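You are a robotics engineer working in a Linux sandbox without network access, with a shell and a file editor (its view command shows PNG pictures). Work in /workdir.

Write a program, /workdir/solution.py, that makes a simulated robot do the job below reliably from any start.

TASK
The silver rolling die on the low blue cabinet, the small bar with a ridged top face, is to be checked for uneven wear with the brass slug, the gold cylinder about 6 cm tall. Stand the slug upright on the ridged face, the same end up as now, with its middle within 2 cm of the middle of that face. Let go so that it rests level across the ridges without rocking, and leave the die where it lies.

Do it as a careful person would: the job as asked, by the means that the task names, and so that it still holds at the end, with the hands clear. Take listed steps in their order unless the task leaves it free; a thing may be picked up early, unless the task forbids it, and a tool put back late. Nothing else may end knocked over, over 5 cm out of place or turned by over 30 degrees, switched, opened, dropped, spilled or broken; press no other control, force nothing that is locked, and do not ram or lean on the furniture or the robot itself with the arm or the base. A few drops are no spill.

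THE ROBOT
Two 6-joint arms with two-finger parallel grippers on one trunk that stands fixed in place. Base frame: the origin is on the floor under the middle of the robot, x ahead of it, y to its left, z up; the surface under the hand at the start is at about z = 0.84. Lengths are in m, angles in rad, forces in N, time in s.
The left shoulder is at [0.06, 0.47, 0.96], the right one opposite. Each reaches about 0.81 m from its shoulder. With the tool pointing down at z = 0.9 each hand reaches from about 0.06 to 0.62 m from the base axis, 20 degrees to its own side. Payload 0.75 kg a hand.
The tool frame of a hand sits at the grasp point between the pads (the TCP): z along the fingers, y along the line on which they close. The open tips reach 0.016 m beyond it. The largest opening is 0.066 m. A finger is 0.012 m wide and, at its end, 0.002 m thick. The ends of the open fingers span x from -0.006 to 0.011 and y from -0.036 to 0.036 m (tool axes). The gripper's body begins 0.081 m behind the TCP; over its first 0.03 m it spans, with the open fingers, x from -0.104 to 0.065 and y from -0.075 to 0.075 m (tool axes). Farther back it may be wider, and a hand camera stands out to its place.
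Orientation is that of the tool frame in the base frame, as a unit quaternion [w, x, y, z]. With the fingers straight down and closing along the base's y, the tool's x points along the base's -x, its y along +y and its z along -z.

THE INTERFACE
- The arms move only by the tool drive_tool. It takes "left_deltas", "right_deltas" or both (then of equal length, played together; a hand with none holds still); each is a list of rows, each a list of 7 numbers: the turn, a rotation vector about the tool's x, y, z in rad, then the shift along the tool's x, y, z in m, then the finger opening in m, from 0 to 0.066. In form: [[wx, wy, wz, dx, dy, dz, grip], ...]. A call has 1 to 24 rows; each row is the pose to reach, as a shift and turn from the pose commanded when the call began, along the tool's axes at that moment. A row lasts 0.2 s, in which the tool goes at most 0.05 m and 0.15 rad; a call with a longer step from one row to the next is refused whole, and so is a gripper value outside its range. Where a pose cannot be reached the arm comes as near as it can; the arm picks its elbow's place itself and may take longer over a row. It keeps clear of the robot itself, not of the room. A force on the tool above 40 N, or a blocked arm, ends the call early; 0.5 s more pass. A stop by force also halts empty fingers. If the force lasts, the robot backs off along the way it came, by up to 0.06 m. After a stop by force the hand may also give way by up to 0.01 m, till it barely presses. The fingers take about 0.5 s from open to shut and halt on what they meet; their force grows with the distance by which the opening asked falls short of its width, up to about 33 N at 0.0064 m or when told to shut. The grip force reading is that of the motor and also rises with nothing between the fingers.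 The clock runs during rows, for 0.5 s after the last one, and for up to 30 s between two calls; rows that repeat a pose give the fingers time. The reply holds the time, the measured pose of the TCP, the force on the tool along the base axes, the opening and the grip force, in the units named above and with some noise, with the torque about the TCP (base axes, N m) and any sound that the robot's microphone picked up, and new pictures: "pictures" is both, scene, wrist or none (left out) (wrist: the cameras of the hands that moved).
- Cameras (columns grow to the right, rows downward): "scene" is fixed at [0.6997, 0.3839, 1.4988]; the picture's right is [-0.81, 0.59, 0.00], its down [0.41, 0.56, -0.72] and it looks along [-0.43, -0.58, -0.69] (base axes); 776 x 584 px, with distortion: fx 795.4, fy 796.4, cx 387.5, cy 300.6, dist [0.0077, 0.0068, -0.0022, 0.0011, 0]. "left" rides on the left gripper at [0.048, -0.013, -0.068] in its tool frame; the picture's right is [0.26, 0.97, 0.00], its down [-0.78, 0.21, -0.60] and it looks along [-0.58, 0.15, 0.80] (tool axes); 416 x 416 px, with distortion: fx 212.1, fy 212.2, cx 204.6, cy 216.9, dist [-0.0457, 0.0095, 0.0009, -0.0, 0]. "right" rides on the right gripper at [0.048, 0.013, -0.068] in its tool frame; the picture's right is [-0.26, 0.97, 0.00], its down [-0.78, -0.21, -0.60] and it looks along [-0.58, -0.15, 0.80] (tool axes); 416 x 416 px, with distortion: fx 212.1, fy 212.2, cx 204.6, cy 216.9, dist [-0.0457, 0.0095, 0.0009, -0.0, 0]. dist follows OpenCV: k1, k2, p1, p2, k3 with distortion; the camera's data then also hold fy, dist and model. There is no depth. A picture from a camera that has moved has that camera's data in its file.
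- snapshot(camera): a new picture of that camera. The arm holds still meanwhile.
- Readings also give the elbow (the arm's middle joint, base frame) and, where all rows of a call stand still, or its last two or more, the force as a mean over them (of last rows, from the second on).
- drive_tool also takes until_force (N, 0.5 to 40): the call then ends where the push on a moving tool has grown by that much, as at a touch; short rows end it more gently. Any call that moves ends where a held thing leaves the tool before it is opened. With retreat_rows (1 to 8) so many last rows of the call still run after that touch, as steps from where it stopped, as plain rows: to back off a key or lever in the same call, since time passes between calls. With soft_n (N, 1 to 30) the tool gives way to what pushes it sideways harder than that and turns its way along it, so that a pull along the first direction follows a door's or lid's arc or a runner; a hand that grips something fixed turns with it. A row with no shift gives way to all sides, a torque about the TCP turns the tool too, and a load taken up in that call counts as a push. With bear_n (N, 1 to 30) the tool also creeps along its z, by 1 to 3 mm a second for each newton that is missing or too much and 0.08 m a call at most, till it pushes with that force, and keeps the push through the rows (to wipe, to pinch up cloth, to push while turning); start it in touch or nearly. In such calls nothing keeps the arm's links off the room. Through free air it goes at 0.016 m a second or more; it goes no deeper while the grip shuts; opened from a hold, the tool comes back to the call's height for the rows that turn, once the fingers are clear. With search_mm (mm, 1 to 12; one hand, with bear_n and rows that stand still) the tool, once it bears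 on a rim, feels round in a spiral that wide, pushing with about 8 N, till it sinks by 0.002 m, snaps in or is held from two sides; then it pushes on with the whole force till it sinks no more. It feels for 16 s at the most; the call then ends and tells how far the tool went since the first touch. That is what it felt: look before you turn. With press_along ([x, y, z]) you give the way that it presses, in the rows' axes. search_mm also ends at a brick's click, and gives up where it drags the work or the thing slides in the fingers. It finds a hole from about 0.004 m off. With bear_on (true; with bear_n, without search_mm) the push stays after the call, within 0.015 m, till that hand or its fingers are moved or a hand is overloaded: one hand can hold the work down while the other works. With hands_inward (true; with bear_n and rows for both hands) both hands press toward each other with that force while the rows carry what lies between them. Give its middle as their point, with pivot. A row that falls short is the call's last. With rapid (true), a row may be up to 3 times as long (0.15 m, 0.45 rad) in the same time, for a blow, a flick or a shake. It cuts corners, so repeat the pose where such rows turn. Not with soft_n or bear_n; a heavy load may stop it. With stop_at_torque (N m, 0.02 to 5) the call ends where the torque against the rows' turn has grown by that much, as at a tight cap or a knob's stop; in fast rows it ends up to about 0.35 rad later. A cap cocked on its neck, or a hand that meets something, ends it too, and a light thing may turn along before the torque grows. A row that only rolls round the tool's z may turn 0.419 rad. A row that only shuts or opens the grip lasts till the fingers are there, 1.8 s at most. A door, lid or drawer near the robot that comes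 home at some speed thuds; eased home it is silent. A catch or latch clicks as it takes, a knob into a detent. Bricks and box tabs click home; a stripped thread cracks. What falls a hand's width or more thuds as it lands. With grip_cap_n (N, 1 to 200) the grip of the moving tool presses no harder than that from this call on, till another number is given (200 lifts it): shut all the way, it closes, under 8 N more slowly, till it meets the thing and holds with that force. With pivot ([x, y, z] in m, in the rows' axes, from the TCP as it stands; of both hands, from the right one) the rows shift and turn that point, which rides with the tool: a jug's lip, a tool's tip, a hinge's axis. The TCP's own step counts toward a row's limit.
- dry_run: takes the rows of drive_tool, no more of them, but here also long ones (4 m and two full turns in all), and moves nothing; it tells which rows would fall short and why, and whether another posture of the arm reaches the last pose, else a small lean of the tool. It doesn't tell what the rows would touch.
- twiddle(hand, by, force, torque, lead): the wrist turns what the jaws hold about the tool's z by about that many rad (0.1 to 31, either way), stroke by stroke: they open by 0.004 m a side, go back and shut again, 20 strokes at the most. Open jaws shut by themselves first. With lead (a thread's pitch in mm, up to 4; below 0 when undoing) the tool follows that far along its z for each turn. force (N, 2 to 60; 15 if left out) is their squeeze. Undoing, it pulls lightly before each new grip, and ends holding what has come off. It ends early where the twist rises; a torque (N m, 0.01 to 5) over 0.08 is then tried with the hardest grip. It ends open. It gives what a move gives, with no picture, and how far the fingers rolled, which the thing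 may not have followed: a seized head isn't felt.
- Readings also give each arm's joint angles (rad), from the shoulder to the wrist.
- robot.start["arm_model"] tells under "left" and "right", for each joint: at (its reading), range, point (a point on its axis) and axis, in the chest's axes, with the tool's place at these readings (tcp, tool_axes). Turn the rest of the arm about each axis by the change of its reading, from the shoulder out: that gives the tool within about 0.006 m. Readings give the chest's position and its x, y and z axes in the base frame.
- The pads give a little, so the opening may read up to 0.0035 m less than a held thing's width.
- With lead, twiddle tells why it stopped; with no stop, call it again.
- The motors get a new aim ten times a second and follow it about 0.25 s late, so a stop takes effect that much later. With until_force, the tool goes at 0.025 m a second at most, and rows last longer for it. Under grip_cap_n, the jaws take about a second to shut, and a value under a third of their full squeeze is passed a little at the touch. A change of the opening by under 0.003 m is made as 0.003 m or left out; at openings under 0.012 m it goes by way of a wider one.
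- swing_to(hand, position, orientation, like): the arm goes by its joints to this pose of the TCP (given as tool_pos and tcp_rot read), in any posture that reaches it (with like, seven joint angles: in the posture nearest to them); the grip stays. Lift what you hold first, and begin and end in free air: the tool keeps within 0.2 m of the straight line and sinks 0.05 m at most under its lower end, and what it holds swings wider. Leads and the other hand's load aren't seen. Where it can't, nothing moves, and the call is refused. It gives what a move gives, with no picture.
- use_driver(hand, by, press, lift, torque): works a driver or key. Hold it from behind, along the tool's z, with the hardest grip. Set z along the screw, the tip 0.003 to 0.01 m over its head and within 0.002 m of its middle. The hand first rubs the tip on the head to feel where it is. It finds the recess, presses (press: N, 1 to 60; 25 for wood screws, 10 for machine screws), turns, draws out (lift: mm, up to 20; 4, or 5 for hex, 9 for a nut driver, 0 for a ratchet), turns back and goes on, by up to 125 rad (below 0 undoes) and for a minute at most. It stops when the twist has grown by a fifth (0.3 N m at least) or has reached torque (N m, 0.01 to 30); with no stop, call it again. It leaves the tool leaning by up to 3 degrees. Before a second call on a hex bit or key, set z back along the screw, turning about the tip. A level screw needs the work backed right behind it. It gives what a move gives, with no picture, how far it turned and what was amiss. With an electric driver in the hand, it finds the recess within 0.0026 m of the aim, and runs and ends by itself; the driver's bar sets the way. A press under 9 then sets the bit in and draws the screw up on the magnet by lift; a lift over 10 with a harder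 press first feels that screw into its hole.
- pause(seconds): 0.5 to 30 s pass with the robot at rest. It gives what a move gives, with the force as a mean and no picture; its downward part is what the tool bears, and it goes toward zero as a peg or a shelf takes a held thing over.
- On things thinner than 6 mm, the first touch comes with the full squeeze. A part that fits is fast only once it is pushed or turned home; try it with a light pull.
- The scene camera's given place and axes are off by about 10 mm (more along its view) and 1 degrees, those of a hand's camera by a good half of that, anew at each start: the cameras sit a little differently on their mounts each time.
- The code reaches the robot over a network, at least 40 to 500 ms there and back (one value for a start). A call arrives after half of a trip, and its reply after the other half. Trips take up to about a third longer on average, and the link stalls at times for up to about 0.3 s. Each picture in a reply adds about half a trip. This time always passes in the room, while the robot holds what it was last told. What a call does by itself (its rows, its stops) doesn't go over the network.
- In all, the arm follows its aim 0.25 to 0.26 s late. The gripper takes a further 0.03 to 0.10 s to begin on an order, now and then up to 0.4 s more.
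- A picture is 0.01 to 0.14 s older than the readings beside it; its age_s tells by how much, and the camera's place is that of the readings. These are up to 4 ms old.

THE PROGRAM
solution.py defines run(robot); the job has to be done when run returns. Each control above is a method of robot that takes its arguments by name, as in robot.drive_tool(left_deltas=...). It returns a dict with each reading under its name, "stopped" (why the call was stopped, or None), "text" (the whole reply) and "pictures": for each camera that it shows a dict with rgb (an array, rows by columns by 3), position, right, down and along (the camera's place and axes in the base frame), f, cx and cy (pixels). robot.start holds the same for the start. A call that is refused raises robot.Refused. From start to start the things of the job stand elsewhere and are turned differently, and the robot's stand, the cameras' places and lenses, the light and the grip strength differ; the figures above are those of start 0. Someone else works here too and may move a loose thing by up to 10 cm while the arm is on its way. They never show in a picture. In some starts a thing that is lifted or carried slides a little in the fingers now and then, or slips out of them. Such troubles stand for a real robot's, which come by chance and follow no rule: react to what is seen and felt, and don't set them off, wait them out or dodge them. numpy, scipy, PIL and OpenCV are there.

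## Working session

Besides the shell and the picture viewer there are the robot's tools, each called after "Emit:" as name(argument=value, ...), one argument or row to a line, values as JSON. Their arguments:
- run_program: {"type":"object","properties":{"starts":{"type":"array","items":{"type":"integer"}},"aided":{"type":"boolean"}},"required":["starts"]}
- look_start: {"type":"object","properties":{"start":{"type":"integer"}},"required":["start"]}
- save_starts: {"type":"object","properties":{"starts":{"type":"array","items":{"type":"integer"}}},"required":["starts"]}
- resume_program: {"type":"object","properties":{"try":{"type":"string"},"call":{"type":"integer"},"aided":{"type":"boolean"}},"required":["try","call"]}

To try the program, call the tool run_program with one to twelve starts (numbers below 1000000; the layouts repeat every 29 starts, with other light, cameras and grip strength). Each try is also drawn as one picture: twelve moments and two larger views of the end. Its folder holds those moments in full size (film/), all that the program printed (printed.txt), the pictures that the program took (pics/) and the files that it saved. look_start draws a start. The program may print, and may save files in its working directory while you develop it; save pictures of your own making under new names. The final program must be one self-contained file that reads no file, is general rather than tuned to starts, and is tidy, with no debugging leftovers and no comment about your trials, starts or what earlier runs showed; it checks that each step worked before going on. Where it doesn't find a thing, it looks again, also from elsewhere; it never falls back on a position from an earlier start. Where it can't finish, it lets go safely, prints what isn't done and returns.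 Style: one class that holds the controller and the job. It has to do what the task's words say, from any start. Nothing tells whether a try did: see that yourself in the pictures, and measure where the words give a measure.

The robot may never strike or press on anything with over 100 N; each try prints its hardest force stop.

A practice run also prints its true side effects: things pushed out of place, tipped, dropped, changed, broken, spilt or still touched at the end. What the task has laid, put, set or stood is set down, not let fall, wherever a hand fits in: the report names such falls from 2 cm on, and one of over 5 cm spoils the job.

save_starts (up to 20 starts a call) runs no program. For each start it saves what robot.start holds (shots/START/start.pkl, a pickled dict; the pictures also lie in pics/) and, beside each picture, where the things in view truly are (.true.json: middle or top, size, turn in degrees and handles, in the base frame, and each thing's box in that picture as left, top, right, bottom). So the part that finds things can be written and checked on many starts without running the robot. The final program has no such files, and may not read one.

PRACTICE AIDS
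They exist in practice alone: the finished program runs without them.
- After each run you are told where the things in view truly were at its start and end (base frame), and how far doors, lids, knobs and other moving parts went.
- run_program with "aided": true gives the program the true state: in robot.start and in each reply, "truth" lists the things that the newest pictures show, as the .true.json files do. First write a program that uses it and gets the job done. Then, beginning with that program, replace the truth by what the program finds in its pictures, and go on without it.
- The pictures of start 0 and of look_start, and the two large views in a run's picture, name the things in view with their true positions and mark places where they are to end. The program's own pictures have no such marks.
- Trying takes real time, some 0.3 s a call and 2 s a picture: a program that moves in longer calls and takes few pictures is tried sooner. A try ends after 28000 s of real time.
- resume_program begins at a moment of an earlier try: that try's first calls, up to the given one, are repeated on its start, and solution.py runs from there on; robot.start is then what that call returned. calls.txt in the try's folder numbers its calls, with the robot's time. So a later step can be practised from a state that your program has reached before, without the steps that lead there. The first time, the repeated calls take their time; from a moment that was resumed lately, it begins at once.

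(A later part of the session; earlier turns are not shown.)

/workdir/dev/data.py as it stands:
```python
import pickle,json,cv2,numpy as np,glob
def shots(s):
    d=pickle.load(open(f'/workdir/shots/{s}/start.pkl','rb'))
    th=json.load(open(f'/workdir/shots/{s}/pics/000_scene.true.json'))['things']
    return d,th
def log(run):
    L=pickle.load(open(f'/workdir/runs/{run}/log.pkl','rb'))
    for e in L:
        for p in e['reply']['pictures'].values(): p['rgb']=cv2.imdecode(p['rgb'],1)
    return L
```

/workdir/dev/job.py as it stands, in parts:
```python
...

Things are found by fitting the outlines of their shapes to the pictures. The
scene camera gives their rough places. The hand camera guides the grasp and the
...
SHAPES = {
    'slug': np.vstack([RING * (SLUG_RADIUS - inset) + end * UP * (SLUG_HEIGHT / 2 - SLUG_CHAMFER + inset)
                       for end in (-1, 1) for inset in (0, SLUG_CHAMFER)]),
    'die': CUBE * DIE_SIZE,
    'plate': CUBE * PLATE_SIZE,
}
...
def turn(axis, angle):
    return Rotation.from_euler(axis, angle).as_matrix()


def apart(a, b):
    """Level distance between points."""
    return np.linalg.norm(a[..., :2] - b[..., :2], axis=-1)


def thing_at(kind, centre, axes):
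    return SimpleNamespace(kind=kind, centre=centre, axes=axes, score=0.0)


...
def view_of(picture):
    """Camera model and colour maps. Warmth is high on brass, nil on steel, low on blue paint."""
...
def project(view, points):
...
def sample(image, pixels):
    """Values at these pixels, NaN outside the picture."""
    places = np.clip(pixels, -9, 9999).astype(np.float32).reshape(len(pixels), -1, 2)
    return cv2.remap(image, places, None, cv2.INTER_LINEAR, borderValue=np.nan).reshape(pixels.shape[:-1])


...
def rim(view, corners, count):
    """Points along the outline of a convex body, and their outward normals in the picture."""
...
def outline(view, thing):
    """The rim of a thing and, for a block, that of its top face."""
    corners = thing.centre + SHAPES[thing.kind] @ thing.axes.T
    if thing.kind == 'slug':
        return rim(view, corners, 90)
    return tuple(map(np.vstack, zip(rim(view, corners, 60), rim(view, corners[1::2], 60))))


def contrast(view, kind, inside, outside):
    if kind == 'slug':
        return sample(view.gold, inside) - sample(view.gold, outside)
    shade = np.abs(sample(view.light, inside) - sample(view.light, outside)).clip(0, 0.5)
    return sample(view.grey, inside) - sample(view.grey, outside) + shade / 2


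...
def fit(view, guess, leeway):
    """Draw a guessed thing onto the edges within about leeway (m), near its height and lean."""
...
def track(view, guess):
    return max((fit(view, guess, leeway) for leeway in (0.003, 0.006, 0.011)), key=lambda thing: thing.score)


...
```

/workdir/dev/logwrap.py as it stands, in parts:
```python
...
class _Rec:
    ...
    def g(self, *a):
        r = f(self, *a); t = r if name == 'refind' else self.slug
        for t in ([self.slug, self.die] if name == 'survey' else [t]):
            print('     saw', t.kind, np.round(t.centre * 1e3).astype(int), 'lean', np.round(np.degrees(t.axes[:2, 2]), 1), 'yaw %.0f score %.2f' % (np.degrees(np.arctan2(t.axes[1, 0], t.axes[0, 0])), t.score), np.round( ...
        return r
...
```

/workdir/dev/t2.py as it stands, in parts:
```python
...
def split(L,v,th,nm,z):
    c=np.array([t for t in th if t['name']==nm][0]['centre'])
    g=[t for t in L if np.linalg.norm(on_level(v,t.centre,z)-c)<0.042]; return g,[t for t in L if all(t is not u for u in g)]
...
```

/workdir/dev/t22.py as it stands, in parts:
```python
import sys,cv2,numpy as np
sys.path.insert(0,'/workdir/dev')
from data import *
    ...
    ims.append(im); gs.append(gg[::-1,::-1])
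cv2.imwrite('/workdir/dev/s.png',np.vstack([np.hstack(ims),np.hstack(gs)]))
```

Emit:
run_program(
  starts=[7777,120945,120,111,116,121,23,105],
  aided=true,
)

```text
start 7777: the program ran to its end; ended at 100 s after 67 calls; force stops 0; side effects: none; picture: runs/017_start7777/film.png
truly, at the start (base frame, m): brass slug middle [0.695, -0.132, 0.87], turned -125.0 degrees; rolling die middle [0.474, -0.034, 0.851], turned -175.0 degrees; steel plate middle [0.508, -0.225, 0.847], turned -86.0 degrees; M10 screw blank middle [0.385, -0.427, 0.868], turned -90.0 degrees; M10 screw blank middle [0.46, -0.427, 0.868], turned -90.0 degrees; parts bin middle [0.46, -0.455, 0.877], turned -90.0 degrees; M10 screw blank middle [0.385, -0.483, 0.868], turned -90.0 degrees; M10 screw blank middle [0.535, -0.427, 0.868], turned -90.0 degrees; M10 screw blank middle [0.46, -0.483, 0.868], turned -90.0 degrees; steel plate middle [0.669, -0.223, 0.847], turned -84.0 degrees; roller cabinet dies drawer middle [0.468, -0.303, 0.69], slid to 0.0 (shut 0.0, open 0.36)
truly, at the end (base frame, m): brass slug middle [0.474, -0.033, 0.892], turned -107.0 degrees; rolling die middle [0.474, -0.034, 0.851], turned -175.0 degrees; steel plate middle [0.508, -0.225, 0.847], turned -86.0 degrees; steel plate middle [0.669, -0.223, 0.847], turned -84.0 degrees; M10 screw blank middle [0.385, -0.427, 0.868], turned -90.0 degrees; M10 screw blank middle [0.46, -0.427, 0.868], turned -90.0 degrees; M10 screw blank middle [0.535, -0.427, 0.868], turned -90.0 degrees; parts bin middle [0.46, -0.455, 0.877], turned -90.0 degrees; M10 screw blank middle [0.385, -0.483, 0.868], turned -90.0 degrees; M10 screw blank middle [0.46, -0.483, 0.868], turned -90.0 degrees
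truly, parts that move: roller cabinet dies drawer slides from 0 (shut) to 360 (open) mm: 0 at the start, 0 to 0 on the way, 0 at the end
Starting over: the slug stands 13 mm off the middle. / Done: the slug stands on the die, 2 mm from the middle of its face.

start 120945: the program ran to its end; ended at 61 s after 31 calls; force stops 0; side effects: none; picture: runs/017_start120945/film.png
truly, at the start (base frame, m): brass slug middle [0.566, -0.128, 0.87], turned 160.0 degrees; rolling die middle [0.377, 0.036, 0.851], turned -159.0 degrees; M10 screw blank middle [0.385, -0.433, 0.868], turned -90.0 degrees; steel plate middle [0.475, -0.175, 0.847], turned -86.0 degrees; M10 screw blank middle [0.46, -0.433, 0.868], turned -90.0 degrees; parts bin middle [0.46, -0.405, 0.877], turned -90.0 degrees; M10 screw blank middle [0.385, -0.377, 0.868], turned -90.0 degrees; M10 screw blank middle [0.535, -0.433, 0.868], turned -90.0 degrees; M10 screw blank middle [0.46, -0.377, 0.868], turned -90.0 degrees
truly, at the end (base frame, m): brass slug middle [0.381, 0.038, 0.892], turned -177.0 degrees; rolling die middle [0.377, 0.036, 0.851], turned -159.0 degrees; steel plate middle [0.475, -0.175, 0.847], turned -86.0 degrees; M10 screw blank middle [0.385, -0.377, 0.868], turned -90.0 degrees; steel plate middle [0.636, -0.173, 0.847], turned -84.0 degrees; M10 screw blank middle [0.46, -0.377, 0.868], turned -90.0 degrees; roller cabinet dies drawer middle [0.468, -0.252, 0.69], slid to 0.0 (shut 0.0, open 0.36); parts bin middle [0.46, -0.405, 0.877], turned -90.0 degrees; M10 screw blank middle [0.385, -0.433, 0.868], turned -90.0 degrees; M10 screw blank middle [0.535, -0.377, 0.868], turned -90.0 degrees; M10 screw blank middle [0.46, -0.433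, 0.868], turned -90.0 degrees
truly, parts that move: roller cabinet dies drawer slides from 0 (shut) to 360 (open) mm: 0 at the start, 0 to 0 on the way, 0 at the end; roller cabinet keys drawer slides from 0 (shut) to 360 (open) mm: 0 at the start, 0 to 0 on the way, 0 at the end
Done: the slug stands on the die, 6 mm from the middle of its face.

start 120: the program ran to its end; ended at 95 s after 50 calls; force stops 0; side effects: none; picture: runs/017_start120/film.png
truly, at the start (base frame, m): brass slug middle [0.644, 0.06, 0.87], turned -7.0 degrees; rolling die middle [0.537, -0.034, 0.851], turned 60.0 degrees; steel plate middle [0.505, -0.225, 0.847], turned -86.0 degrees; M10 screw blank middle [0.335, -0.427, 0.868], turned -90.0 degrees; parts bin middle [0.41, -0.455, 0.877], turned -90.0 degrees; M10 screw blank middle [0.335, -0.483, 0.868], turned -90.0 degrees; M10 screw blank middle [0.41, -0.483, 0.868], turned -90.0 degrees
truly, at the end (base frame, m): brass slug middle [0.537, -0.031, 0.892], turned -39.0 degrees; rolling die middle [0.537, -0.034, 0.851], turned 60.0 degrees; steel plate middle [0.505, -0.225, 0.847], turned -86.0 degrees; steel plate middle [0.666, -0.223, 0.847], turned -84.0 degrees; M10 screw blank middle [0.335, -0.427, 0.868], turned -90.0 degrees; parts bin middle [0.41, -0.455, 0.877], turned -90.0 degrees
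truly, parts that move: roller cabinet dies drawer slides from 0 (shut) to 360 (open) mm: 0 at the start, 0 to 0 on the way, 0 at the end; roller cabinet keys drawer slides from 0 (shut) to 360 (open) mm: 0 at the start, 0 to 0 on the way, 0 at the end
Done: the slug stands on the die, 4 mm from the middle of its face.

start 111: the program ran to its end; ended at 57 s after 30 calls; force stops 0; side effects: none; picture: runs/017_start111/film.png
truly, at the start (base frame, m): brass slug middle [0.452, -0.031, 0.87], turned -58.0 degrees; rolling die middle [0.333, -0.051, 0.851], turned 93.0 degrees; steel plate middle [0.378, -0.225, 0.847], turned -86.0 degrees; steel plate middle [0.539, -0.223, 0.847], turned -84.0 degrees; M10 screw blank middle [0.385, -0.427, 0.868], turned -90.0 degrees; M10 screw blank middle [0.46, -0.427, 0.868], turned -90.0 degrees; M10 screw blank middle [0.385, -0.483, 0.868], turned -90.0 degrees; parts bin middle [0.46, -0.455, 0.877], turned -90.0 degrees
truly, at the end (base frame, m): brass slug middle [0.335, -0.05, 0.892], turned -50.0 degrees; rolling die middle [0.333, -0.051, 0.851], turned 93.0 degrees; steel plate middle [0.378, -0.225, 0.847], turned -86.0 degrees; steel plate middle [0.539, -0.223, 0.847], turned -84.0 degrees; M10 screw blank middle [0.385, -0.427, 0.868], turned -90.0 degrees; M10 screw blank middle [0.46, -0.427, 0.868], turned -90.0 degrees; M10 screw blank middle [0.385, -0.483, 0.868], turned -90.0 degrees; parts bin middle [0.46, -0.455, 0.877], turned -90.0 degrees; roller cabinet dies drawer middle [0.468, -0.303, 0.69], slid to 0.0 (shut 0.0, open 0.36)
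truly, parts that move: roller cabinet dies drawer slides from 0 (shut) to 360 (open) mm: 0 at the start, 0 to 0 on the way, 0 at the end; roller cabinet keys drawer slides from 0 (shut) to 360 (open) mm: 0 at the start, 0 to 0 on the way, 0 at the end
Done: the slug stands on the die, 3 mm from the middle of its face.

start 116: the program ran to its end; ended at 57 s after 34 calls; force stops 0; side effects: none; picture: runs/017_start116/film.png
truly, at the start (base frame, m): brass slug middle [0.58, 0.033, 0.87], turned 121.0 degrees; rolling die middle [0.406, -0.091, 0.851], turned -80.0 degrees; steel plate middle [0.326, -0.175, 0.847], turned -86.0 degrees; steel plate middle [0.487, -0.173, 0.847], turned -84.0 degrees; M10 screw blank middle [0.385, -0.377, 0.868], turned -90.0 degrees; M10 screw blank middle [0.385, -0.433, 0.868], turned -90.0 degrees; parts bin middle [0.46, -0.405, 0.877], turned -90.0 degrees; M10 screw blank middle [0.46, -0.433, 0.868], turned -90.0 degrees; M10 screw blank middle [0.535, -0.433, 0.868], turned -90.0 degrees; roller cabinet dies drawer middle [0.468, -0.252, 0.69], slid to 0.0 (shut 0.0, open 0.36)
truly, at the end (base frame, m): brass slug middle [0.413, -0.093, 0.892], turned 107.0 degrees; rolling die middle [0.406, -0.091, 0.851], turned -80.0 degrees; steel plate middle [0.326, -0.175, 0.847], turned -86.0 degrees; steel plate middle [0.487, -0.173, 0.847], turned -84.0 degrees; M10 screw blank middle [0.385, -0.433, 0.868], turned -90.0 degrees; M10 screw blank middle [0.385, -0.377, 0.868], turned -90.0 degrees; M10 screw blank middle [0.46, -0.433, 0.868], turned -90.0 degrees; parts bin middle [0.46, -0.405, 0.877], turned -90.0 degrees; M10 screw blank middle [0.46, -0.377, 0.868], turned -90.0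 degrees; M10 screw blank middle [0.535, -0.433, 0.868], turned -90.0 degrees; M10 screw blank middle [0.535, -0.377, 0.868], turned -90.0 degrees; roller cabinet dies drawer middle [0.468, -0.252, 0.69], slid to 0.0 (shut 0.0, open 0.36)
truly, parts that move: roller cabinet dies drawer slides from 0 (shut) to 360 (open) mm: 0 at the start, 0 to 0 on the way, 0 at the end; roller cabinet keys drawer slides from 0 (shut) to 360 (open) mm: 0 at the start, 0 to 0 on the way, 0 at the end
Done: the slug stands on the die, 8 mm from the middle of its face.

start 121: the program ran to its end; ended at 49 s after 28 calls; force stops 0; side effects: none; picture: runs/017_start121/film.png
truly, at the start (base frame, m): brass slug middle [0.695, -0.132, 0.87], turned -125.0 degrees; rolling die middle [0.474, -0.034, 0.851], turned -175.0 degrees; steel plate middle [0.508, -0.225, 0.847], turned -86.0 degrees; M10 screw blank middle [0.385, -0.427, 0.868], turned -90.0 degrees; M10 screw blank middle [0.46, -0.427, 0.868], turned -90.0 degrees; parts bin middle [0.46, -0.455, 0.877], turned -90.0 degrees; M10 screw blank middle [0.385, -0.483, 0.868], turned -90.0 degrees; M10 screw blank middle [0.46, -0.483, 0.868], turned -90.0 degrees; steel plate middle [0.669, -0.223, 0.847], turned -84.0 degrees; roller cabinet dies drawer middle [0.468, -0.303, 0.69], slid to 0.0 (shut 0.0, open 0.36)
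truly, at the end (base frame, m): brass slug middle [0.474, -0.03, 0.892], turned -104.0 degrees; rolling die middle [0.474, -0.034, 0.851], turned -175.0 degrees; steel plate middle [0.508, -0.225, 0.847], turned -86.0 degrees; steel plate middle [0.669, -0.223, 0.847], turned -84.0 degrees; M10 screw blank middle [0.385, -0.427, 0.868], turned -90.0 degrees; parts bin middle [0.46, -0.455, 0.877], turned -90.0 degrees
truly, parts that move: roller cabinet dies drawer slides from 0 (shut) to 360 (open) mm: 0 at the start, 0 to 0 on the way, 0 at the end
Done: the slug stands on the die, 4 mm from the middle of its face.

start 23: the program ran to its end; ended at 47 s after 29 calls; force stops 0; side effects: none; picture: runs/017_start23/film.png
truly, at the start (base frame, m): brass slug middle [0.569, -0.008, 0.87], turned -97.0 degrees; rolling die middle [0.492, -0.082, 0.851], turned 79.0 degrees; steel plate middle [0.413, -0.204, 0.847], turned -86.0 degrees; steel plate middle [0.574, -0.202, 0.847], turned -84.0 degrees; M10 screw blank middle [0.385, -0.477, 0.868], turned -90.0 degrees; parts bin middle [0.46, -0.505, 0.877], turned -90.0 degrees
truly, at the end (base frame, m): brass slug middle [0.497, -0.081, 0.892], turned -96.0 degrees; rolling die middle [0.492, -0.082, 0.851], turned 79.0 degrees; steel plate middle [0.413, -0.204, 0.847], turned -86.0 degrees; steel plate middle [0.574, -0.202, 0.847], turned -84.0 degrees; roller cabinet dies drawer middle [0.468, -0.353, 0.69], slid to 0.0 (shut 0.0, open 0.36); parts bin middle [0.46, -0.505, 0.877], turned -90.0 degrees; M10 screw blank middle [0.385, -0.533, 0.868], turned -90.0 degrees; M10 screw blank middle [0.46, -0.533, 0.868], turned -90.0 degrees; M10 screw blank middle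 [0.535, -0.533, 0.868], turned -90.0 degrees
truly, parts that move: roller cabinet dies drawer slides from 0 (shut) to 360 (open) mm: 0 at the start, 0 to 0 on the way, 0 at the end
Done: the slug stands on the die, 7 mm from the middle of its face.

start 105: the program ran to its end; ended at 44 s after 29 calls; force stops 0; side effects: none; picture: runs/017_start105/film.png
truly, at the start (base frame, m): brass slug middle [0.587, -0.086, 0.87], turned 78.0 degrees; rolling die middle [0.352, -0.067, 0.851], turned -175.0 degrees; steel plate middle [0.352, -0.225, 0.847], turned -86.0 degrees; steel plate middle [0.513, -0.223, 0.847], turned -84.0 degrees; M10 screw blank middle [0.385, -0.427, 0.868], turned -90.0 degrees; M10 screw blank middle [0.46, -0.427, 0.868], turned -90.0 degrees; parts bin middle [0.46, -0.455, 0.877], turned -90.0 degrees; M10 screw blank middle [0.385, -0.483, 0.868], turned -90.0 degrees; M10 screw blank middle [0.535, -0.427, 0.868], turned -90.0 degrees; M10 screw blank middle [0.46, -0.483, 0.868], turned -90.0 degrees; M10 screw blank middle [0.535, -0.483, 0.868], turned -90.0 degrees; roller cabinet dies drawer middle [0.468, -0.303, 0.69], slid to 0.0 (shut 0.0, open 0.36)
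truly, at the end (base frame, m): brass slug middle [0.353, -0.063, 0.892], turned 99.0 degrees; rolling die middle [0.352, -0.067, 0.851], turned -175.0 degrees; steel plate middle [0.352, -0.225, 0.847], turned -86.0 degrees; steel plate middle [0.513, -0.223, 0.847], turned -84.0 degrees; M10 screw blank middle [0.385, -0.427, 0.868], turned -90.0 degrees; M10 screw blank middle [0.46, -0.427, 0.868], turned -90.0 degrees; M10 screw blank middle [0.385, -0.483, 0.868], turned -90.0 degrees; parts bin middle [0.46, -0.455, 0.877], turned -90.0 degrees; roller cabinet dies drawer middle [0.468, -0.303, 0.69], slid to 0.0 (shut 0.0, open 0.36); M10 screw blank middle [0.535, -0.427, 0.868], turned -90.0 degrees; M10 screw blank middle [0.46, -0.483, 0.868], turned -90.0 degrees; M10 screw blank middle [0.535, -0.483, 0.868], turned -90.0 degrees
truly, parts that move: roller cabinet dies drawer slides from 0 (shut) to 360 (open) mm: 0 at the start, 0 to 0 on the way, 0 at the end; roller cabinet keys drawer slides from 0 (shut) to 360 (open) mm: 0 at the start, 0 to 0 on the way, 0 at the end
Done: the slug stands on the die, 5 mm from the middle of its face.
```

```bash
cd /workdir && sed -n 1,70p runs/017_start7777/out.txt | cut -c1-170; for r in runs/017_*; do echo $r; tail -4 $r/out.txt | cut -c1-140; done
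```

```text
#0 0.0  slug [ 695 -132  870] t0 die [474 -34 851] t0
     saw slug [ 688 -148  870] lean [ 0. -0.] yaw -51 score 0.94 
     saw die [460 -49 851] lean [0. 0.] yaw 5 score 1.23 
#1 3.7 choose_arm.park.move l w66.0 F7 err [-2 -1  0] r0.250 t0/0
#2 6.8 inspect.look_at.move r w66.0 F8 err [-1  0  2] r0.471 t35/0
#3 7.6 inspect.look_at r w66.0 F8 slug [ 695 -132  870] t0 die [474 -34 851] t0
     saw die [484 -33 856] lean [ 0.1 -0.8] yaw 1 score 0.75 
#4 10.0 inspect.look_at.move r w66.0 F21 err [-3 -2 -7] r0.596 t35/0
#5 10.8 inspect.look_at r w66.0 F21 slug [ 695 -132  870] t0 die [474 -34 851] t0
     saw slug [ 717 -130  868] lean [ 3.1 -0.9] yaw 79 score 0.99 
#6 13.0 inspect.look_at.move r w66.0 F19 err [3 1 1] r0.499 t35/0
#7 13.8 inspect.look_at r w66.0 F18 slug [ 695 -132  870] t0 die [474 -34 851] t0
     saw die [483 -31 855] lean [ 0.3 -1. ] yaw 2 score 0.74 
#8 16.4 inspect.look_at.move r w66.0 F26 err [-2  2 -4] r0.630 t35/0
#9 17.2 inspect.look_at r w66.0 F28 slug [ 695 -132  870] t0 die [474 -34 851] t0
     saw slug [ 713 -129  867] lean [ 4.1 -0.4] yaw 89 score 0.99 
#10 19.1 pick.move r w66.0 F8 err [ 0 -3  1] r0.693 t58/0
#11 19.9 pick r w66.0 F8 slug [ 695 -132  870] t0 die [474 -34 851] t0
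     saw slug [ 703 -132  875] lean [ 1.  -3.1] yaw 168 score 0.98 
#12 21.9 pick.grasp.move r w66.0 F30 err [ 0  0 -3] r0.728 t58/4
#13 22.7 pick.grasp r w66.0 F27 slug [ 695 -132  870] t0 die [474 -34 851] t0
#14 24.6 pick.grasp.set_grip r w25.4 F20
#15 25.4 pick.watch_slug r w25.4 F19 slug [ 697 -135  870] t0 die [474 -34 851] t0
     saw slug [ 703 -137  874] lean [-2.5 -3.8] yaw -113 score 0.93 [13.9 -6.4  3.1]
#16 29.1 lift.draw_in r w25.4 F28 err [-1  1  2] r0.663 t58/4
#17 29.9 lift.draw_in.watch_slug r w25.4 F28 slug [ 622 -137  872] t1 die [474 -34 851] t0
     saw slug [ 628 -140  876] lean [-4.1 -3.9] yaw -65 score 0.96 [14.6 -6.2  2.5]
#18 31.5 lift.move r w25.4 F14 err [-1  1  0] r0.662 t58/4
#19 32.4 lift.watch_slug r w25.4 F14 slug [ 622 -137  910] t0 die [474 -34 851] t0
     saw slug [ 627 -140  914] lean [-4.1 -3.7] yaw -35 score 0.94 [14.3 -6.4  2.7]
#20 35.6 centre_over_die.carry.move r w25.4 F22 err [ 1 -2  4] r0.587 t58/4
#21 36.4 centre_over_die.watch_slug r w25.4 F22 slug [459 -55 914] t1 die [474 -34 851] t0
     saw slug [464 -54 918] lean [-2.2 -4.7] yaw -56 score 0.97 [14.6 -6.2  2.5]
     saw die [468 -35 859] lean [0.3 0. ] yaw 2 score 0.71 
#22 38.0 centre_over_die.carry.move r w25.4 F20 err [ 0  0 -2] r0.604 t53/2
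#23 38.8 centre_over_die.watch_slug r w25.4 F20 slug [463 -36 904] t5 die [474 -34 851] t0
     saw slug [468 -35 908] lean [0.7 0.2] yaw 113 score 1.00 [14.7 -6.1  2.2]
     saw die [472 -33 856] lean [ 0.2 -0. ] yaw 3 score 0.73 
#24 40.3 centre_over_die.carry.move r w25.4 F21 err [1 2 2] r0.608 t53/2
#25 41.1 centre_over_die.watch_slug r w25.4 F19 slug [469 -32 905] t4 die [474 -34 851] t0
     saw slug [475 -31 909] lean [1.2 0.1] yaw -175 score 1.00 [14.9 -5.9  2.5]
     saw die [494 -22 845] lean [ 0.5 -2.1] yaw 2 score 0.82 
#26 42.7 centre_over_die.carry.move r w25.4 F21 err [ 0 -2  0] r0.631 t53/2
#27 43.5 centre_over_die.watch_slug r w25.4 F20 slug [490 -24 893] t5 die [474 -34 851] t0
     saw slug [496 -23 896] lean [2.6 1.4] yaw 144 score 1.00 [14.7 -6.1  2.5]
     saw die [486 -25 849] lean [ 0.5 -0.7] yaw 3 score 0.86 
#28 44.9 centre_over_die.carry.move r w25.4 F26 err [-1  3 -2] r0.624 t53/2
#29 45.7 centre_over_die.watch_slug r w25.4 F26 slug [481 -23 896] t4 die [474 -34 851] t0
     saw slug [486 -22 899] lean [2.7 1.4] yaw 148 score 1.00 [14.6 -5.8  2.5]
     saw die [485 -26 850] lean [ 0.2 -0.2] yaw 3 score 0.89 
#30 46.9 set_down.move r w25.4 F25 err [ 2 -1  1] r0.623 t53/2
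#31 48.7 set_down r w25.4 F10 err [ 3  1 16] r0.623 t53/2
#32 49.5 watch_slug r w25.4 F10 slug [483 -25 893] t3 die [474 -34 851] t0
     saw slug [489 -25 896] lean [2.3 0.2] yaw 86 score 0.98 [14.8 -6.   2.2]
     saw slug [489 -25 896] lean [1.9 0.1] yaw 17 score 0.98 
     saw die [489 -26 849] lean [ 0.4 -1.7] yaw 3 score 0.88 
#33 51.0 let_go r w25.4 F11
#34 52.6 let_go.set_grip r w65.4 F13
#35 54.8 let_go.move r w65.4 F19 err [0 0 3] r0.576 t55/2
#36 56.2 let_go.move r w65.4 F18 err [1 0 0] r0.516 t55/2
#37 57.8 look_at.move r w65.4 F17 err [-1 -1  2] r0.509 t35/0
#38 58.6 look_at r w65.4 F17 slug [484 -26 892] t0 die [474 -34 851] t0
     saw slug [496 -22 894] lean [2.7 1.2] yaw 173 score 0.99 
     saw die [483 -31 854] lean [ 0.1 -0.9] yaw 1 score 0.90 
Starting over: the slug stands 13 mm off the middle.
#39 62.6 survey.overviews.park.move r w65.4 F13 err [-1  0  0] r0.250 t0/0
#40 63.4 survey.overviews r w65.4 F10 slug [484 -26 892] t0 die [474 -34 851] t0
     saw slug [444 -45 870] lean [ 0. -0.] yaw -31 score 0.98 
     saw die [461 -48 851] lean [0. 0.] yaw 4 score 1.06 
#41 67.4 inspect.look_at.move r w65.4 F15 err [-1  1  3] r0.472 t35/0
runs/017_start105
#29 44.3 look_at r w66.0 F12 slug [353 -63 892] t0 die [352 -67 851] t0
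     saw slug [348 -60 895] lean [2.1 2.6] yaw -157 score 0.98 
     saw die [347 -64 851] lean [-0.4 -0.7] yaw 5 score 0.81 
Done: the slug stands on the die, 5 mm from the middle of its face.
runs/017_start111
#30 56.9 look_at r w65.4 F7 slug [335 -50 892] t0 die [333 -51 851] t0
     saw slug [343 -43 888] lean [0.4 3.2] yaw 155 score 0.99 
     saw die [342 -45 846] lean [-1.2 -0.6] yaw 95 score 0.89 
Done: the slug stands on the die, 3 mm from the middle of its face.
runs/017_start116
#34 56.4 look_at l w66.1 F17 slug [413 -93 892] t0 die [406 -91 851] t0
     saw slug [ 423 -108  882] lean [-2.2 -4.6] yaw -95 score 0.99 
     saw die [ 421 -106  837] lean [-1.3 -0.3] yaw 93 score 1.12 
Done: the slug stands on the die, 8 mm from the middle of its face.
runs/017_start120
#50 94.2 look_at r w66.0 F5 slug [537 -31 892] t0 die [537 -34 851] t0
     saw slug [537 -37 898] lean [ 4.3 -0.6] yaw -92 score 1.00 
     saw die [534 -40 856] lean [-1.1 -1.3] yaw 55 score 0.89 
Done: the slug stands on the die, 4 mm from the middle of its face.
runs/017_start120945
#31 60.3 look_at r w65.8 F7 slug [381  38 892] t0 die [377  36 851] t0
     saw slug [383  49 896] lean [1.2 3. ] yaw 9 score 0.99 
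     saw die [379  46 854] lean [-0.4 -1.1] yaw 21 score 0.86 
Done: the slug stands on the die, 6 mm from the middle of its face.
runs/017_start121
#28 48.5 look_at r w65.8 F14 slug [474 -30 892] t0 die [474 -34 851] t0
     saw slug [472 -24 894] lean [ 1.2 -0.7] yaw 117 score 1.00 
     saw die [473 -25 850] lean [-0.4 -1.1] yaw 1 score 0.93 
Done: the slug stands on the die, 4 mm from the middle of its face.
runs/017_start23
#29 47.2 look_at r w65.9 F14 slug [497 -81 892] t0 die [492 -82 851] t0
     saw slug [499 -87 890] lean [-0.6  1.8] yaw -12 score 1.00 
     saw die [497 -88 844] lean [-1.   0.2] yaw 81 score 0.91 
Done: the slug stands on the die, 7 mm from the middle of its face.
runs/017_start7777
#67 99.7 look_at r w66.0 F8 slug [474 -33 892] t0 die [474 -34 851] t0
     saw slug [486 -29 895] lean [2.9 0.8] yaw -88 score 0.99 
     saw die [484 -31 854] lean [ 0.1 -0.8] yaw 1 score 0.90 
Done: the slug stands on the die, 2 mm from the middle of its face.
```

```bash
cd /workdir && cat > dev/t23.py <<'EOF'
import sys,cv2,numpy as np
sys.path.insert(0,'/workdir/dev')
from data import *
from job import *
L=log('017_start7777'); ims=[]
for n,c in ((25,(472,-33,856)),(25,(494,-22,845)),(29,(472,-33,856)),(29,(485,-26,850)),(7,(483,-31,855)),(21,(468,-35,859))):
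    p=list(L[n]['reply']['pictures'].values())[0]; v=view_of(p)
    t=fit(v,thing_at('die',np.array(c)/1e3,turn('z',np.radians(3))),0.003)
    pts,nr=outline(v,t); px=project(v,pts); st=contrast(v,'die',px-2*nr,px+2*nr)
    im=cv2.resize(p['rgb'][:,:,::-1].copy(),None,fx=2.5,fy=2.5,interpolation=cv2.INTER_CUBIC); im=cv2.convertScaleAbs(im,alpha=1.6)
    for q,s_ in zip(px,st):
        if np.isfinite(s_): cv2.circle(im,tuple(np.round(q*2.5+.75).astype(int)),2,(0,255,0) if s_>0.2 else (0,0,255),-1)
    im=im[::-1,::-1][590:,250:800].copy(); cv2.putText(im,'%d %.2f %s'%(n,t.score,np.round(t.centre*1e3)),(5,20),0,0.6,(0,0,255),2); ims.append(im)
cv2.imwrite('/workdir/dev/s.png',np.vstack([np.hstack(ims[:3]),np.hstack(ims[3:])]))
EOF
python dev/t23.py
```

```text
(no output)
```

View /workdir/dev/s.png

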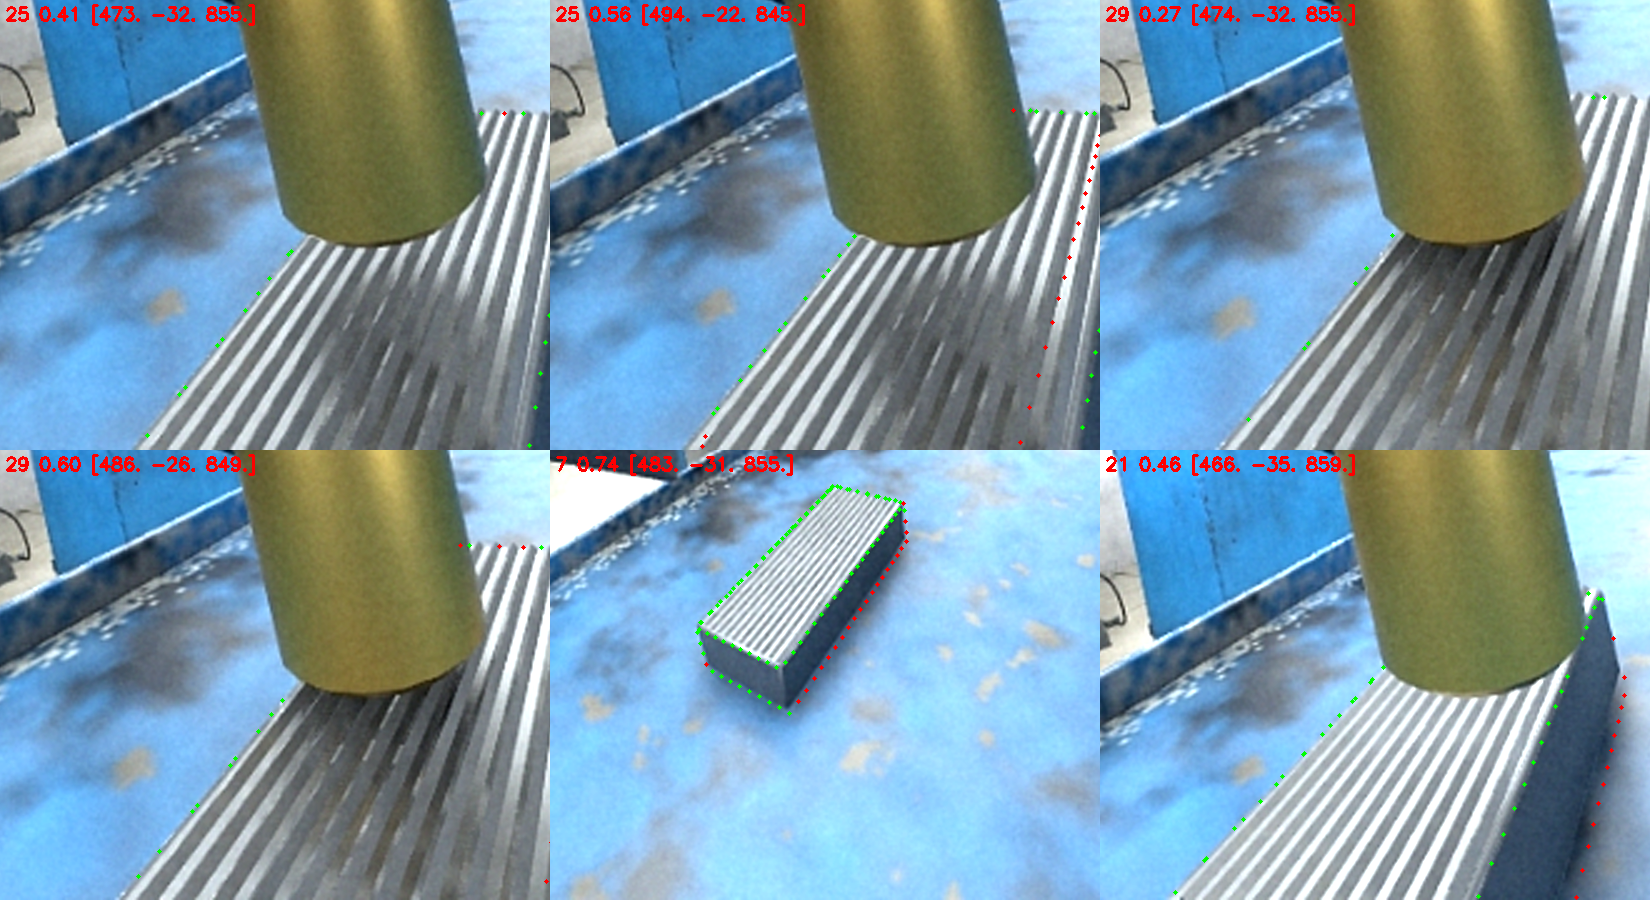

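```bash
cd /workdir && cat > dev/t24.py <<'EOF'
# test set: hand views with the die's true place in the arm's frame (by way of the slug's fit)
import sys,cv2,numpy as np,os,pickle,re
sys.path.insert(0,'/workdir/dev')
from data import *
from job import *
out=[]
for run in sorted(os.listdir('runs')):
    if not os.path.exists(f'runs/{run}/out.txt') or run[:3]<'011': continue
    L=pickle.load(open(f'runs/{run}/log.pkl','rb'))
    if 'truth' not in L[0]['reply']: continue
    txt=open(f'runs/{run}/out.txt').read(); n=0
    for m in re.finditer(r'^#(\d+) .*\n     saw slug \[\s*(-?\d+)\s+(-?\d+)\s+(-?\d+)\] lean \[\s*(\S+)\s+(\S+)\s*\]',txt,re.M):
        i=int(m[1]); e=L[i]; T={t['name']:t for t in e['reply'].get('truth',[])}
        if 'brass slug' not in T or 'rolling die' not in T or not e['reply']['pictures'] or 'scene' in e['reply']['pictures']: continue
        s,d=np.array(T['brass slug']['centre']),np.array(T['rolling die']['centre'])
        if apart(s,d)>0.045 or s[2]<0.885: continue
        n+=1
        if n>7 and run!='017_start7777': break
        c=np.array([m[2],m[3],m[4]],float)/1e3
        out.append(dict(run=run,i=i,tag=e['tag'],pic=list(e['reply']['pictures'].values())[0],die=c+d-s,slug=c,yaw=np.radians(T['rolling die']['yaw']),held=min(e['reply']['left_width'],e['reply']['right_width'])<0.04))
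pickle.dump(out,open('dev/over.pkl','wb')); print(len(out),sum(o['held'] for o in out),len({o['run'][4:] for o in out}))
EOF
python dev/t24.py
cat > dev/t25.py <<'EOF'
import sys,cv2,numpy as np,pickle,importlib
sys.path.insert(0,'/workdir/dev')
import job
from job import *
O=pickle.load(open('dev/over.pkl','rb')); rows=[]
for o in O:
    p=dict(o['pic'],rgb=cv2.imdecode(o['pic']['rgb'],1)); v=view_of(p)
    t=fit(v,thing_at('die',o['die'],turn('z',o['yaw'])),0.003); o['ref']=t
    lg=np.log(cv2.GaussianBlur(p['rgb'].astype(np.float32),(0,0),0.8)+6).mean(2)
    cl=cv2.morphologyEx(lg,cv2.MORPH_CLOSE,np.ones((7,7),np.uint8))+0*v.light
    pts,nr=outline(v,t); px=project(v,pts); loc=(pts-t.centre)@t.axes
    top=loc[:,2]>0.0105; first=np.arange(120)<60
    hull=cv2.convexHull(project(v,t.centre+SHAPES['die']@t.axes.T).astype(np.float32))
    inner=np.array([cv2.pointPolygonTest(hull,tuple(map(float,q+2*n)),False)>0 for q,n in zip(px,nr)])
    r=[]
    for m in (first&top,~first&inner,first&~top):
        for im in (v.grey,v.light,cl):
            d=(sample(im,px-2*nr)-sample(im,px+2*nr))[m]; r.append(np.nanmean(d) if np.isfinite(d).sum()>2 else np.nan)
    rows.append(r+list((t.centre-o['die'])*1e3)+[t.score])
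R=np.array(rows); np.set_printoptions(suppress=True,linewidth=150)
print('outer top(g,l,c) inner(g,l,c) lower(g,l,c) err score'); print(np.nanpercentile(R,[0,2,10,50,90,98,100],axis=0).round(2))
pickle.dump(O,open('dev/over.pkl','wb'))
EOF
python dev/t25.py
```

```text
160 120 31
outer top(g,l,c) inner(g,l,c) lower(g,l,c) err score
[[  0.13  -0.12  -0.04  -0.02   0.03   0.09  -0.41  -0.49  -0.37 -42.37  -4.49 -14.32   0.  ]
 [  0.17  -0.09  -0.03   0.06   0.11   0.15  -0.29  -0.45  -0.33  -7.26  -3.7   -5.52   0.38]
 [  0.35   0.     0.04   0.14   0.27   0.27  -0.01  -0.26  -0.19  -3.56  -2.1   -2.84   0.48]
 [  0.58   0.15   0.14   0.31   0.52   0.47   0.31   0.02  -0.01  -0.63  -0.34  -0.83   0.8 ]
 [  0.76   0.38   0.31   0.46   0.77   0.66   0.51   0.18   0.11   2.21   2.34   1.09   0.92]
 [  0.84   0.45   0.41   0.67   0.88   0.78   0.62   0.27   0.18   4.59   4.33   3.52   0.95]
 [  0.88   0.59   0.5    0.7    0.91   0.8    0.64   0.36   0.31   7.17   7.1    5.8    0.96]]
```

```bash
cd /workdir && cat > dev/t26.py <<'EOF'
import sys,cv2,numpy as np,pickle
sys.path.insert(0,'/workdir/dev')
import job
from job import *
O=pickle.load(open('dev/over.pkl','rb'))
base=dict(contrast=job.contrast,outline=job.outline)
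def setup(name):
    mode,k,close,nl,nt=name.split('_'); k=float(k); close=int(close); nl=int(nl); nt=int(nt)
    def contrast(view,kind,a,b):
        if kind=='slug': return base['contrast'](view,kind,a,b)
        d=sample(view.top,a)-sample(view.top,b)
        shade=np.abs(d).clip(0,0.5) if mode=='abs' else d.clip(-0.5,0.5) if mode=='sgn' else d.clip(0,0.5)
        return sample(view.grey,a)-sample(view.grey,b)+shade*k
    def outline(view,thing):
        if thing.kind=='slug': return base['outline'](view,thing)
        c=thing.centre+SHAPES[thing.kind]@thing.axes.T
        if nl==0: return rim(view,c[1::2],nt)
        return tuple(map(np.vstack,zip(rim(view,c,nl),rim(view,c[1::2],nt))))
    job.contrast,job.outline=contrast,outline
    return close
for name in sys.argv[1:]:
    close=setup(name); rng=np.random.default_rng(1); R=[]
    for j,o in enumerate(O):
        if j%2 and '7777' not in o['run']: continue
        p=dict(o['pic'],rgb=cv2.imdecode(o['pic']['rgb'],1)); v=view_of(p)
        lg=np.log(cv2.GaussianBlur(p['rgb'].astype(np.float32),(0,0),0.8)+6).mean(2)
        v.top=cv2.morphologyEx(lg,cv2.MORPH_CLOSE,np.ones((close,close),np.uint8))+0*v.light
        C=[]
        for q in range(7):
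            ray=o['die']-v.origin; c=o['die']+np.r_[rng.normal(0,0.003,2),0]+ray*[0,0,-0.25,-0.12,0.12,0.25,0.4][q]
            if q==1: c=c+np.r_[rng.normal(0,0.008,2),0]
            t=job.track(v,thing_at('die',c,turn('z',o['yaw']+rng.normal(0,0.04))))
            C.append((t.score,apart(t.centre,o['die'])))
        C=np.array(C); good=C[C[:,1]<0.008,0]; bad=C[C[:,1]>0.011,0]
        R.append((C[np.argmax(C[:,0]),1]*1e3,good.max() if len(good) else 0,bad.max() if len(bad) else 0,C[0,1]*1e3,j))
    R=np.array(R); m=R[:,1]-R[:,2]
    print(name,'n',len(R),'best err',np.percentile(R[:,0],[50,90]).round(1),'>8:',(R[:,0]>8).sum(),'tracked>8:',(R[:,3]>8).sum(),'score',np.percentile(R[:,1],[2,10,50]).round(2),'margin',np.percentile(m,[2,10,25,50]).round(2),[(O[int(r[4])]['run'][9:],O[int(r[4])]['i'],int(r[0])) for r in R if r[0]>8][:8],flush=True)
EOF
export OMP_NUM_THREADS=1 OPENBLAS_NUM_THREADS=1; time (python dev/t26.py abs_0.5_1_60_60 abs_0.5_7_60_60 sgn_0.5_7_60_60 sgn_1_7_40_80 > /tmp/a.txt 2>&1 & python dev/t26.py pos_1_7_40_80 sgn_1_7_0_120 sgn_0.5_7_0_120 sgn_1_5_30_90 > /tmp/b.txt 2>&1; wait); cat /tmp/a.txt /tmp/b.txt
```

```text
abs_0.5_1_60_60 n 88 best err [3.  7.7] >8: 9 tracked>8: 3 score [0.2  0.54 0.8 ] margin [-0.28 -0.01  0.13  0.28] [('120945', 25, 13), ('7777', 21, 12), ('7777', 25, 12), ('7777', 27, 17), ('7777', 29, 9), ('7777', 32, 14), ('7777', 52, 10), ('7777', 56, 17)]
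abs_0.5_7_60_60 n 88 best err [3.2 6.6] >8: 8 tracked>8: 3 score [0.29 0.53 0.78] margin [-0.11  0.04  0.2   0.33] [('120945', 25, 14), ('7777', 21, 10), ('7777', 25, 17), ('7777', 27, 38), ('7777', 29, 9), ('7777', 32, 11), ('7777', 52, 9), ('7777', 61, 8)]
sgn_0.5_7_60_60 n 88 best err [ 2.9 11.8] >8: 13 tracked>8: 3 score [0.22 0.36 0.74] margin [-0.24 -0.11  0.17  0.35] [('7777', 21, 12), ('7777', 25, 17), ('7777', 27, 24), ('7777', 29, 9), ('7777', 32, 11), ('7777', 38, 39), ('7777', 44, 59), ('7777', 46, 34)]
sgn_1_7_40_80 n 88 best err [2.7 6.8] >8: 6 tracked>8: 2 score [0.36 0.51 0.78] margin [-0.06  0.12  0.18  0.47] [('107', 21, 10), ('7777', 21, 10), ('7777', 27, 50), ('7777', 29, 61), ('7777', 32, 10), ('7777', 56, 21)]
pos_1_7_40_80 n 88 best err [2.7 6.9] >8: 6 tracked>8: 2 score [0.37 0.54 0.8 ] margin [-0.05  0.15  0.26  0.45] [('107', 21, 10), ('7777', 21, 10), ('7777', 27, 40), ('7777', 29, 59), ('7777', 32, 10), ('7777', 52, 9)]
sgn_1_7_0_120 n 88 best err [3.2 7.1] >8: 8 tracked>8: 7 score [0.   0.67 0.86] margin [-0.66  0.15  0.27  0.5 ] [('106', 25, 8), ('108', 23, 8), ('116', 25, 29), ('8', 30, 8), ('121', 17, 11), ('121', 22, 11), ('7777', 21, 10), ('7777', 44, 9)]
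sgn_0.5_7_0_120 n 88 best err [4.  8.4] >8: 11 tracked>8: 10 score [0.   0.64 0.85] margin [-0.63  0.02  0.25  0.5 ] [('106', 25, 9), ('108', 23, 9), ('116', 25, 30), ('120', 48, 8), ('12', 57, 8), ('14', 19, 9), ('8', 30, 9), ('121', 17, 11)]
sgn_1_5_30_90 n 88 best err [2.7 7. ] >8: 7 tracked>8: 3 score [0.42 0.54 0.79] margin [-0.13  0.12  0.25  0.45] [('121', 22, 29), ('7777', 21, 11), ('7777', 25, 19), ('7777', 27, 29), ('7777', 29, 8), ('7777', 32, 16), ('7777', 44, 8)]
real	1m21.547s
user	2m35.114s
sys	0m0.398s
```

```bash
cd /workdir && cat > dev/t27.py <<'EOF'
import sys,cv2,numpy as np,pickle
sys.path.insert(0,'/workdir/dev')
args=sys.argv[1:]; sys.argv=sys.argv[:1]
exec(open('dev/t26.py').read())
close=setup(args[0]); ims=[];im2=[]
for a in args[1:]:
    r,i=a.split(':'); o=[o for o in O if o['run'].endswith('start'+r) and o['i']==int(i)][-1]
    p=dict(o['pic'],rgb=cv2.imdecode(o['pic']['rgb'],1)); v=view_of(p)
    lg=np.log(cv2.GaussianBlur(p['rgb'].astype(np.float32),(0,0),0.8)+6).mean(2)
    v.top=cv2.morphologyEx(lg,cv2.MORPH_CLOSE,np.ones((close,close),np.uint8))+0*v.light
    ray=o['die']-v.origin; g=lambda k:thing_at('die',o['die']+ray*k,turn('z',o['yaw']))
    for t,dst in ((job.fit(v,g(0),0.003),ims),(max((job.track(v,g(k)) for k in (-.25,-.12,0,.12,.25,.4)),key=lambda t:t.score),im2)):
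        pts,nr=job.outline(v,t); px=project(v,pts); st=job.contrast(v,'die',px-2*nr,px+2*nr)
        im=cv2.convertScaleAbs(p['rgb'][:,:,::-1].copy(),alpha=1.4)
        for q,s_ in zip(px,st):
            if np.isfinite(s_): cv2.circle(im,tuple(np.round(q).astype(int)),1,(0,255,0) if s_>0.2 else (0,0,255),-1)
        im=im[::-1,::-1].copy(); cv2.putText(im,'%s %.2f seen %.2f %s'%(a,t.score,np.isfinite(st).mean(),np.round((t.centre-o['die'])*1e3)),(5,20),0,0.55,(0,0,255),2); dst.append(im)
cv2.imwrite('/workdir/dev/s.png',np.vstack([np.hstack(ims),np.hstack(im2)]))
EOF
python dev/t27.py pos_1_7_40_80 7777:21 7777:27 7777:29 107:21
```

```text
(no output)
```

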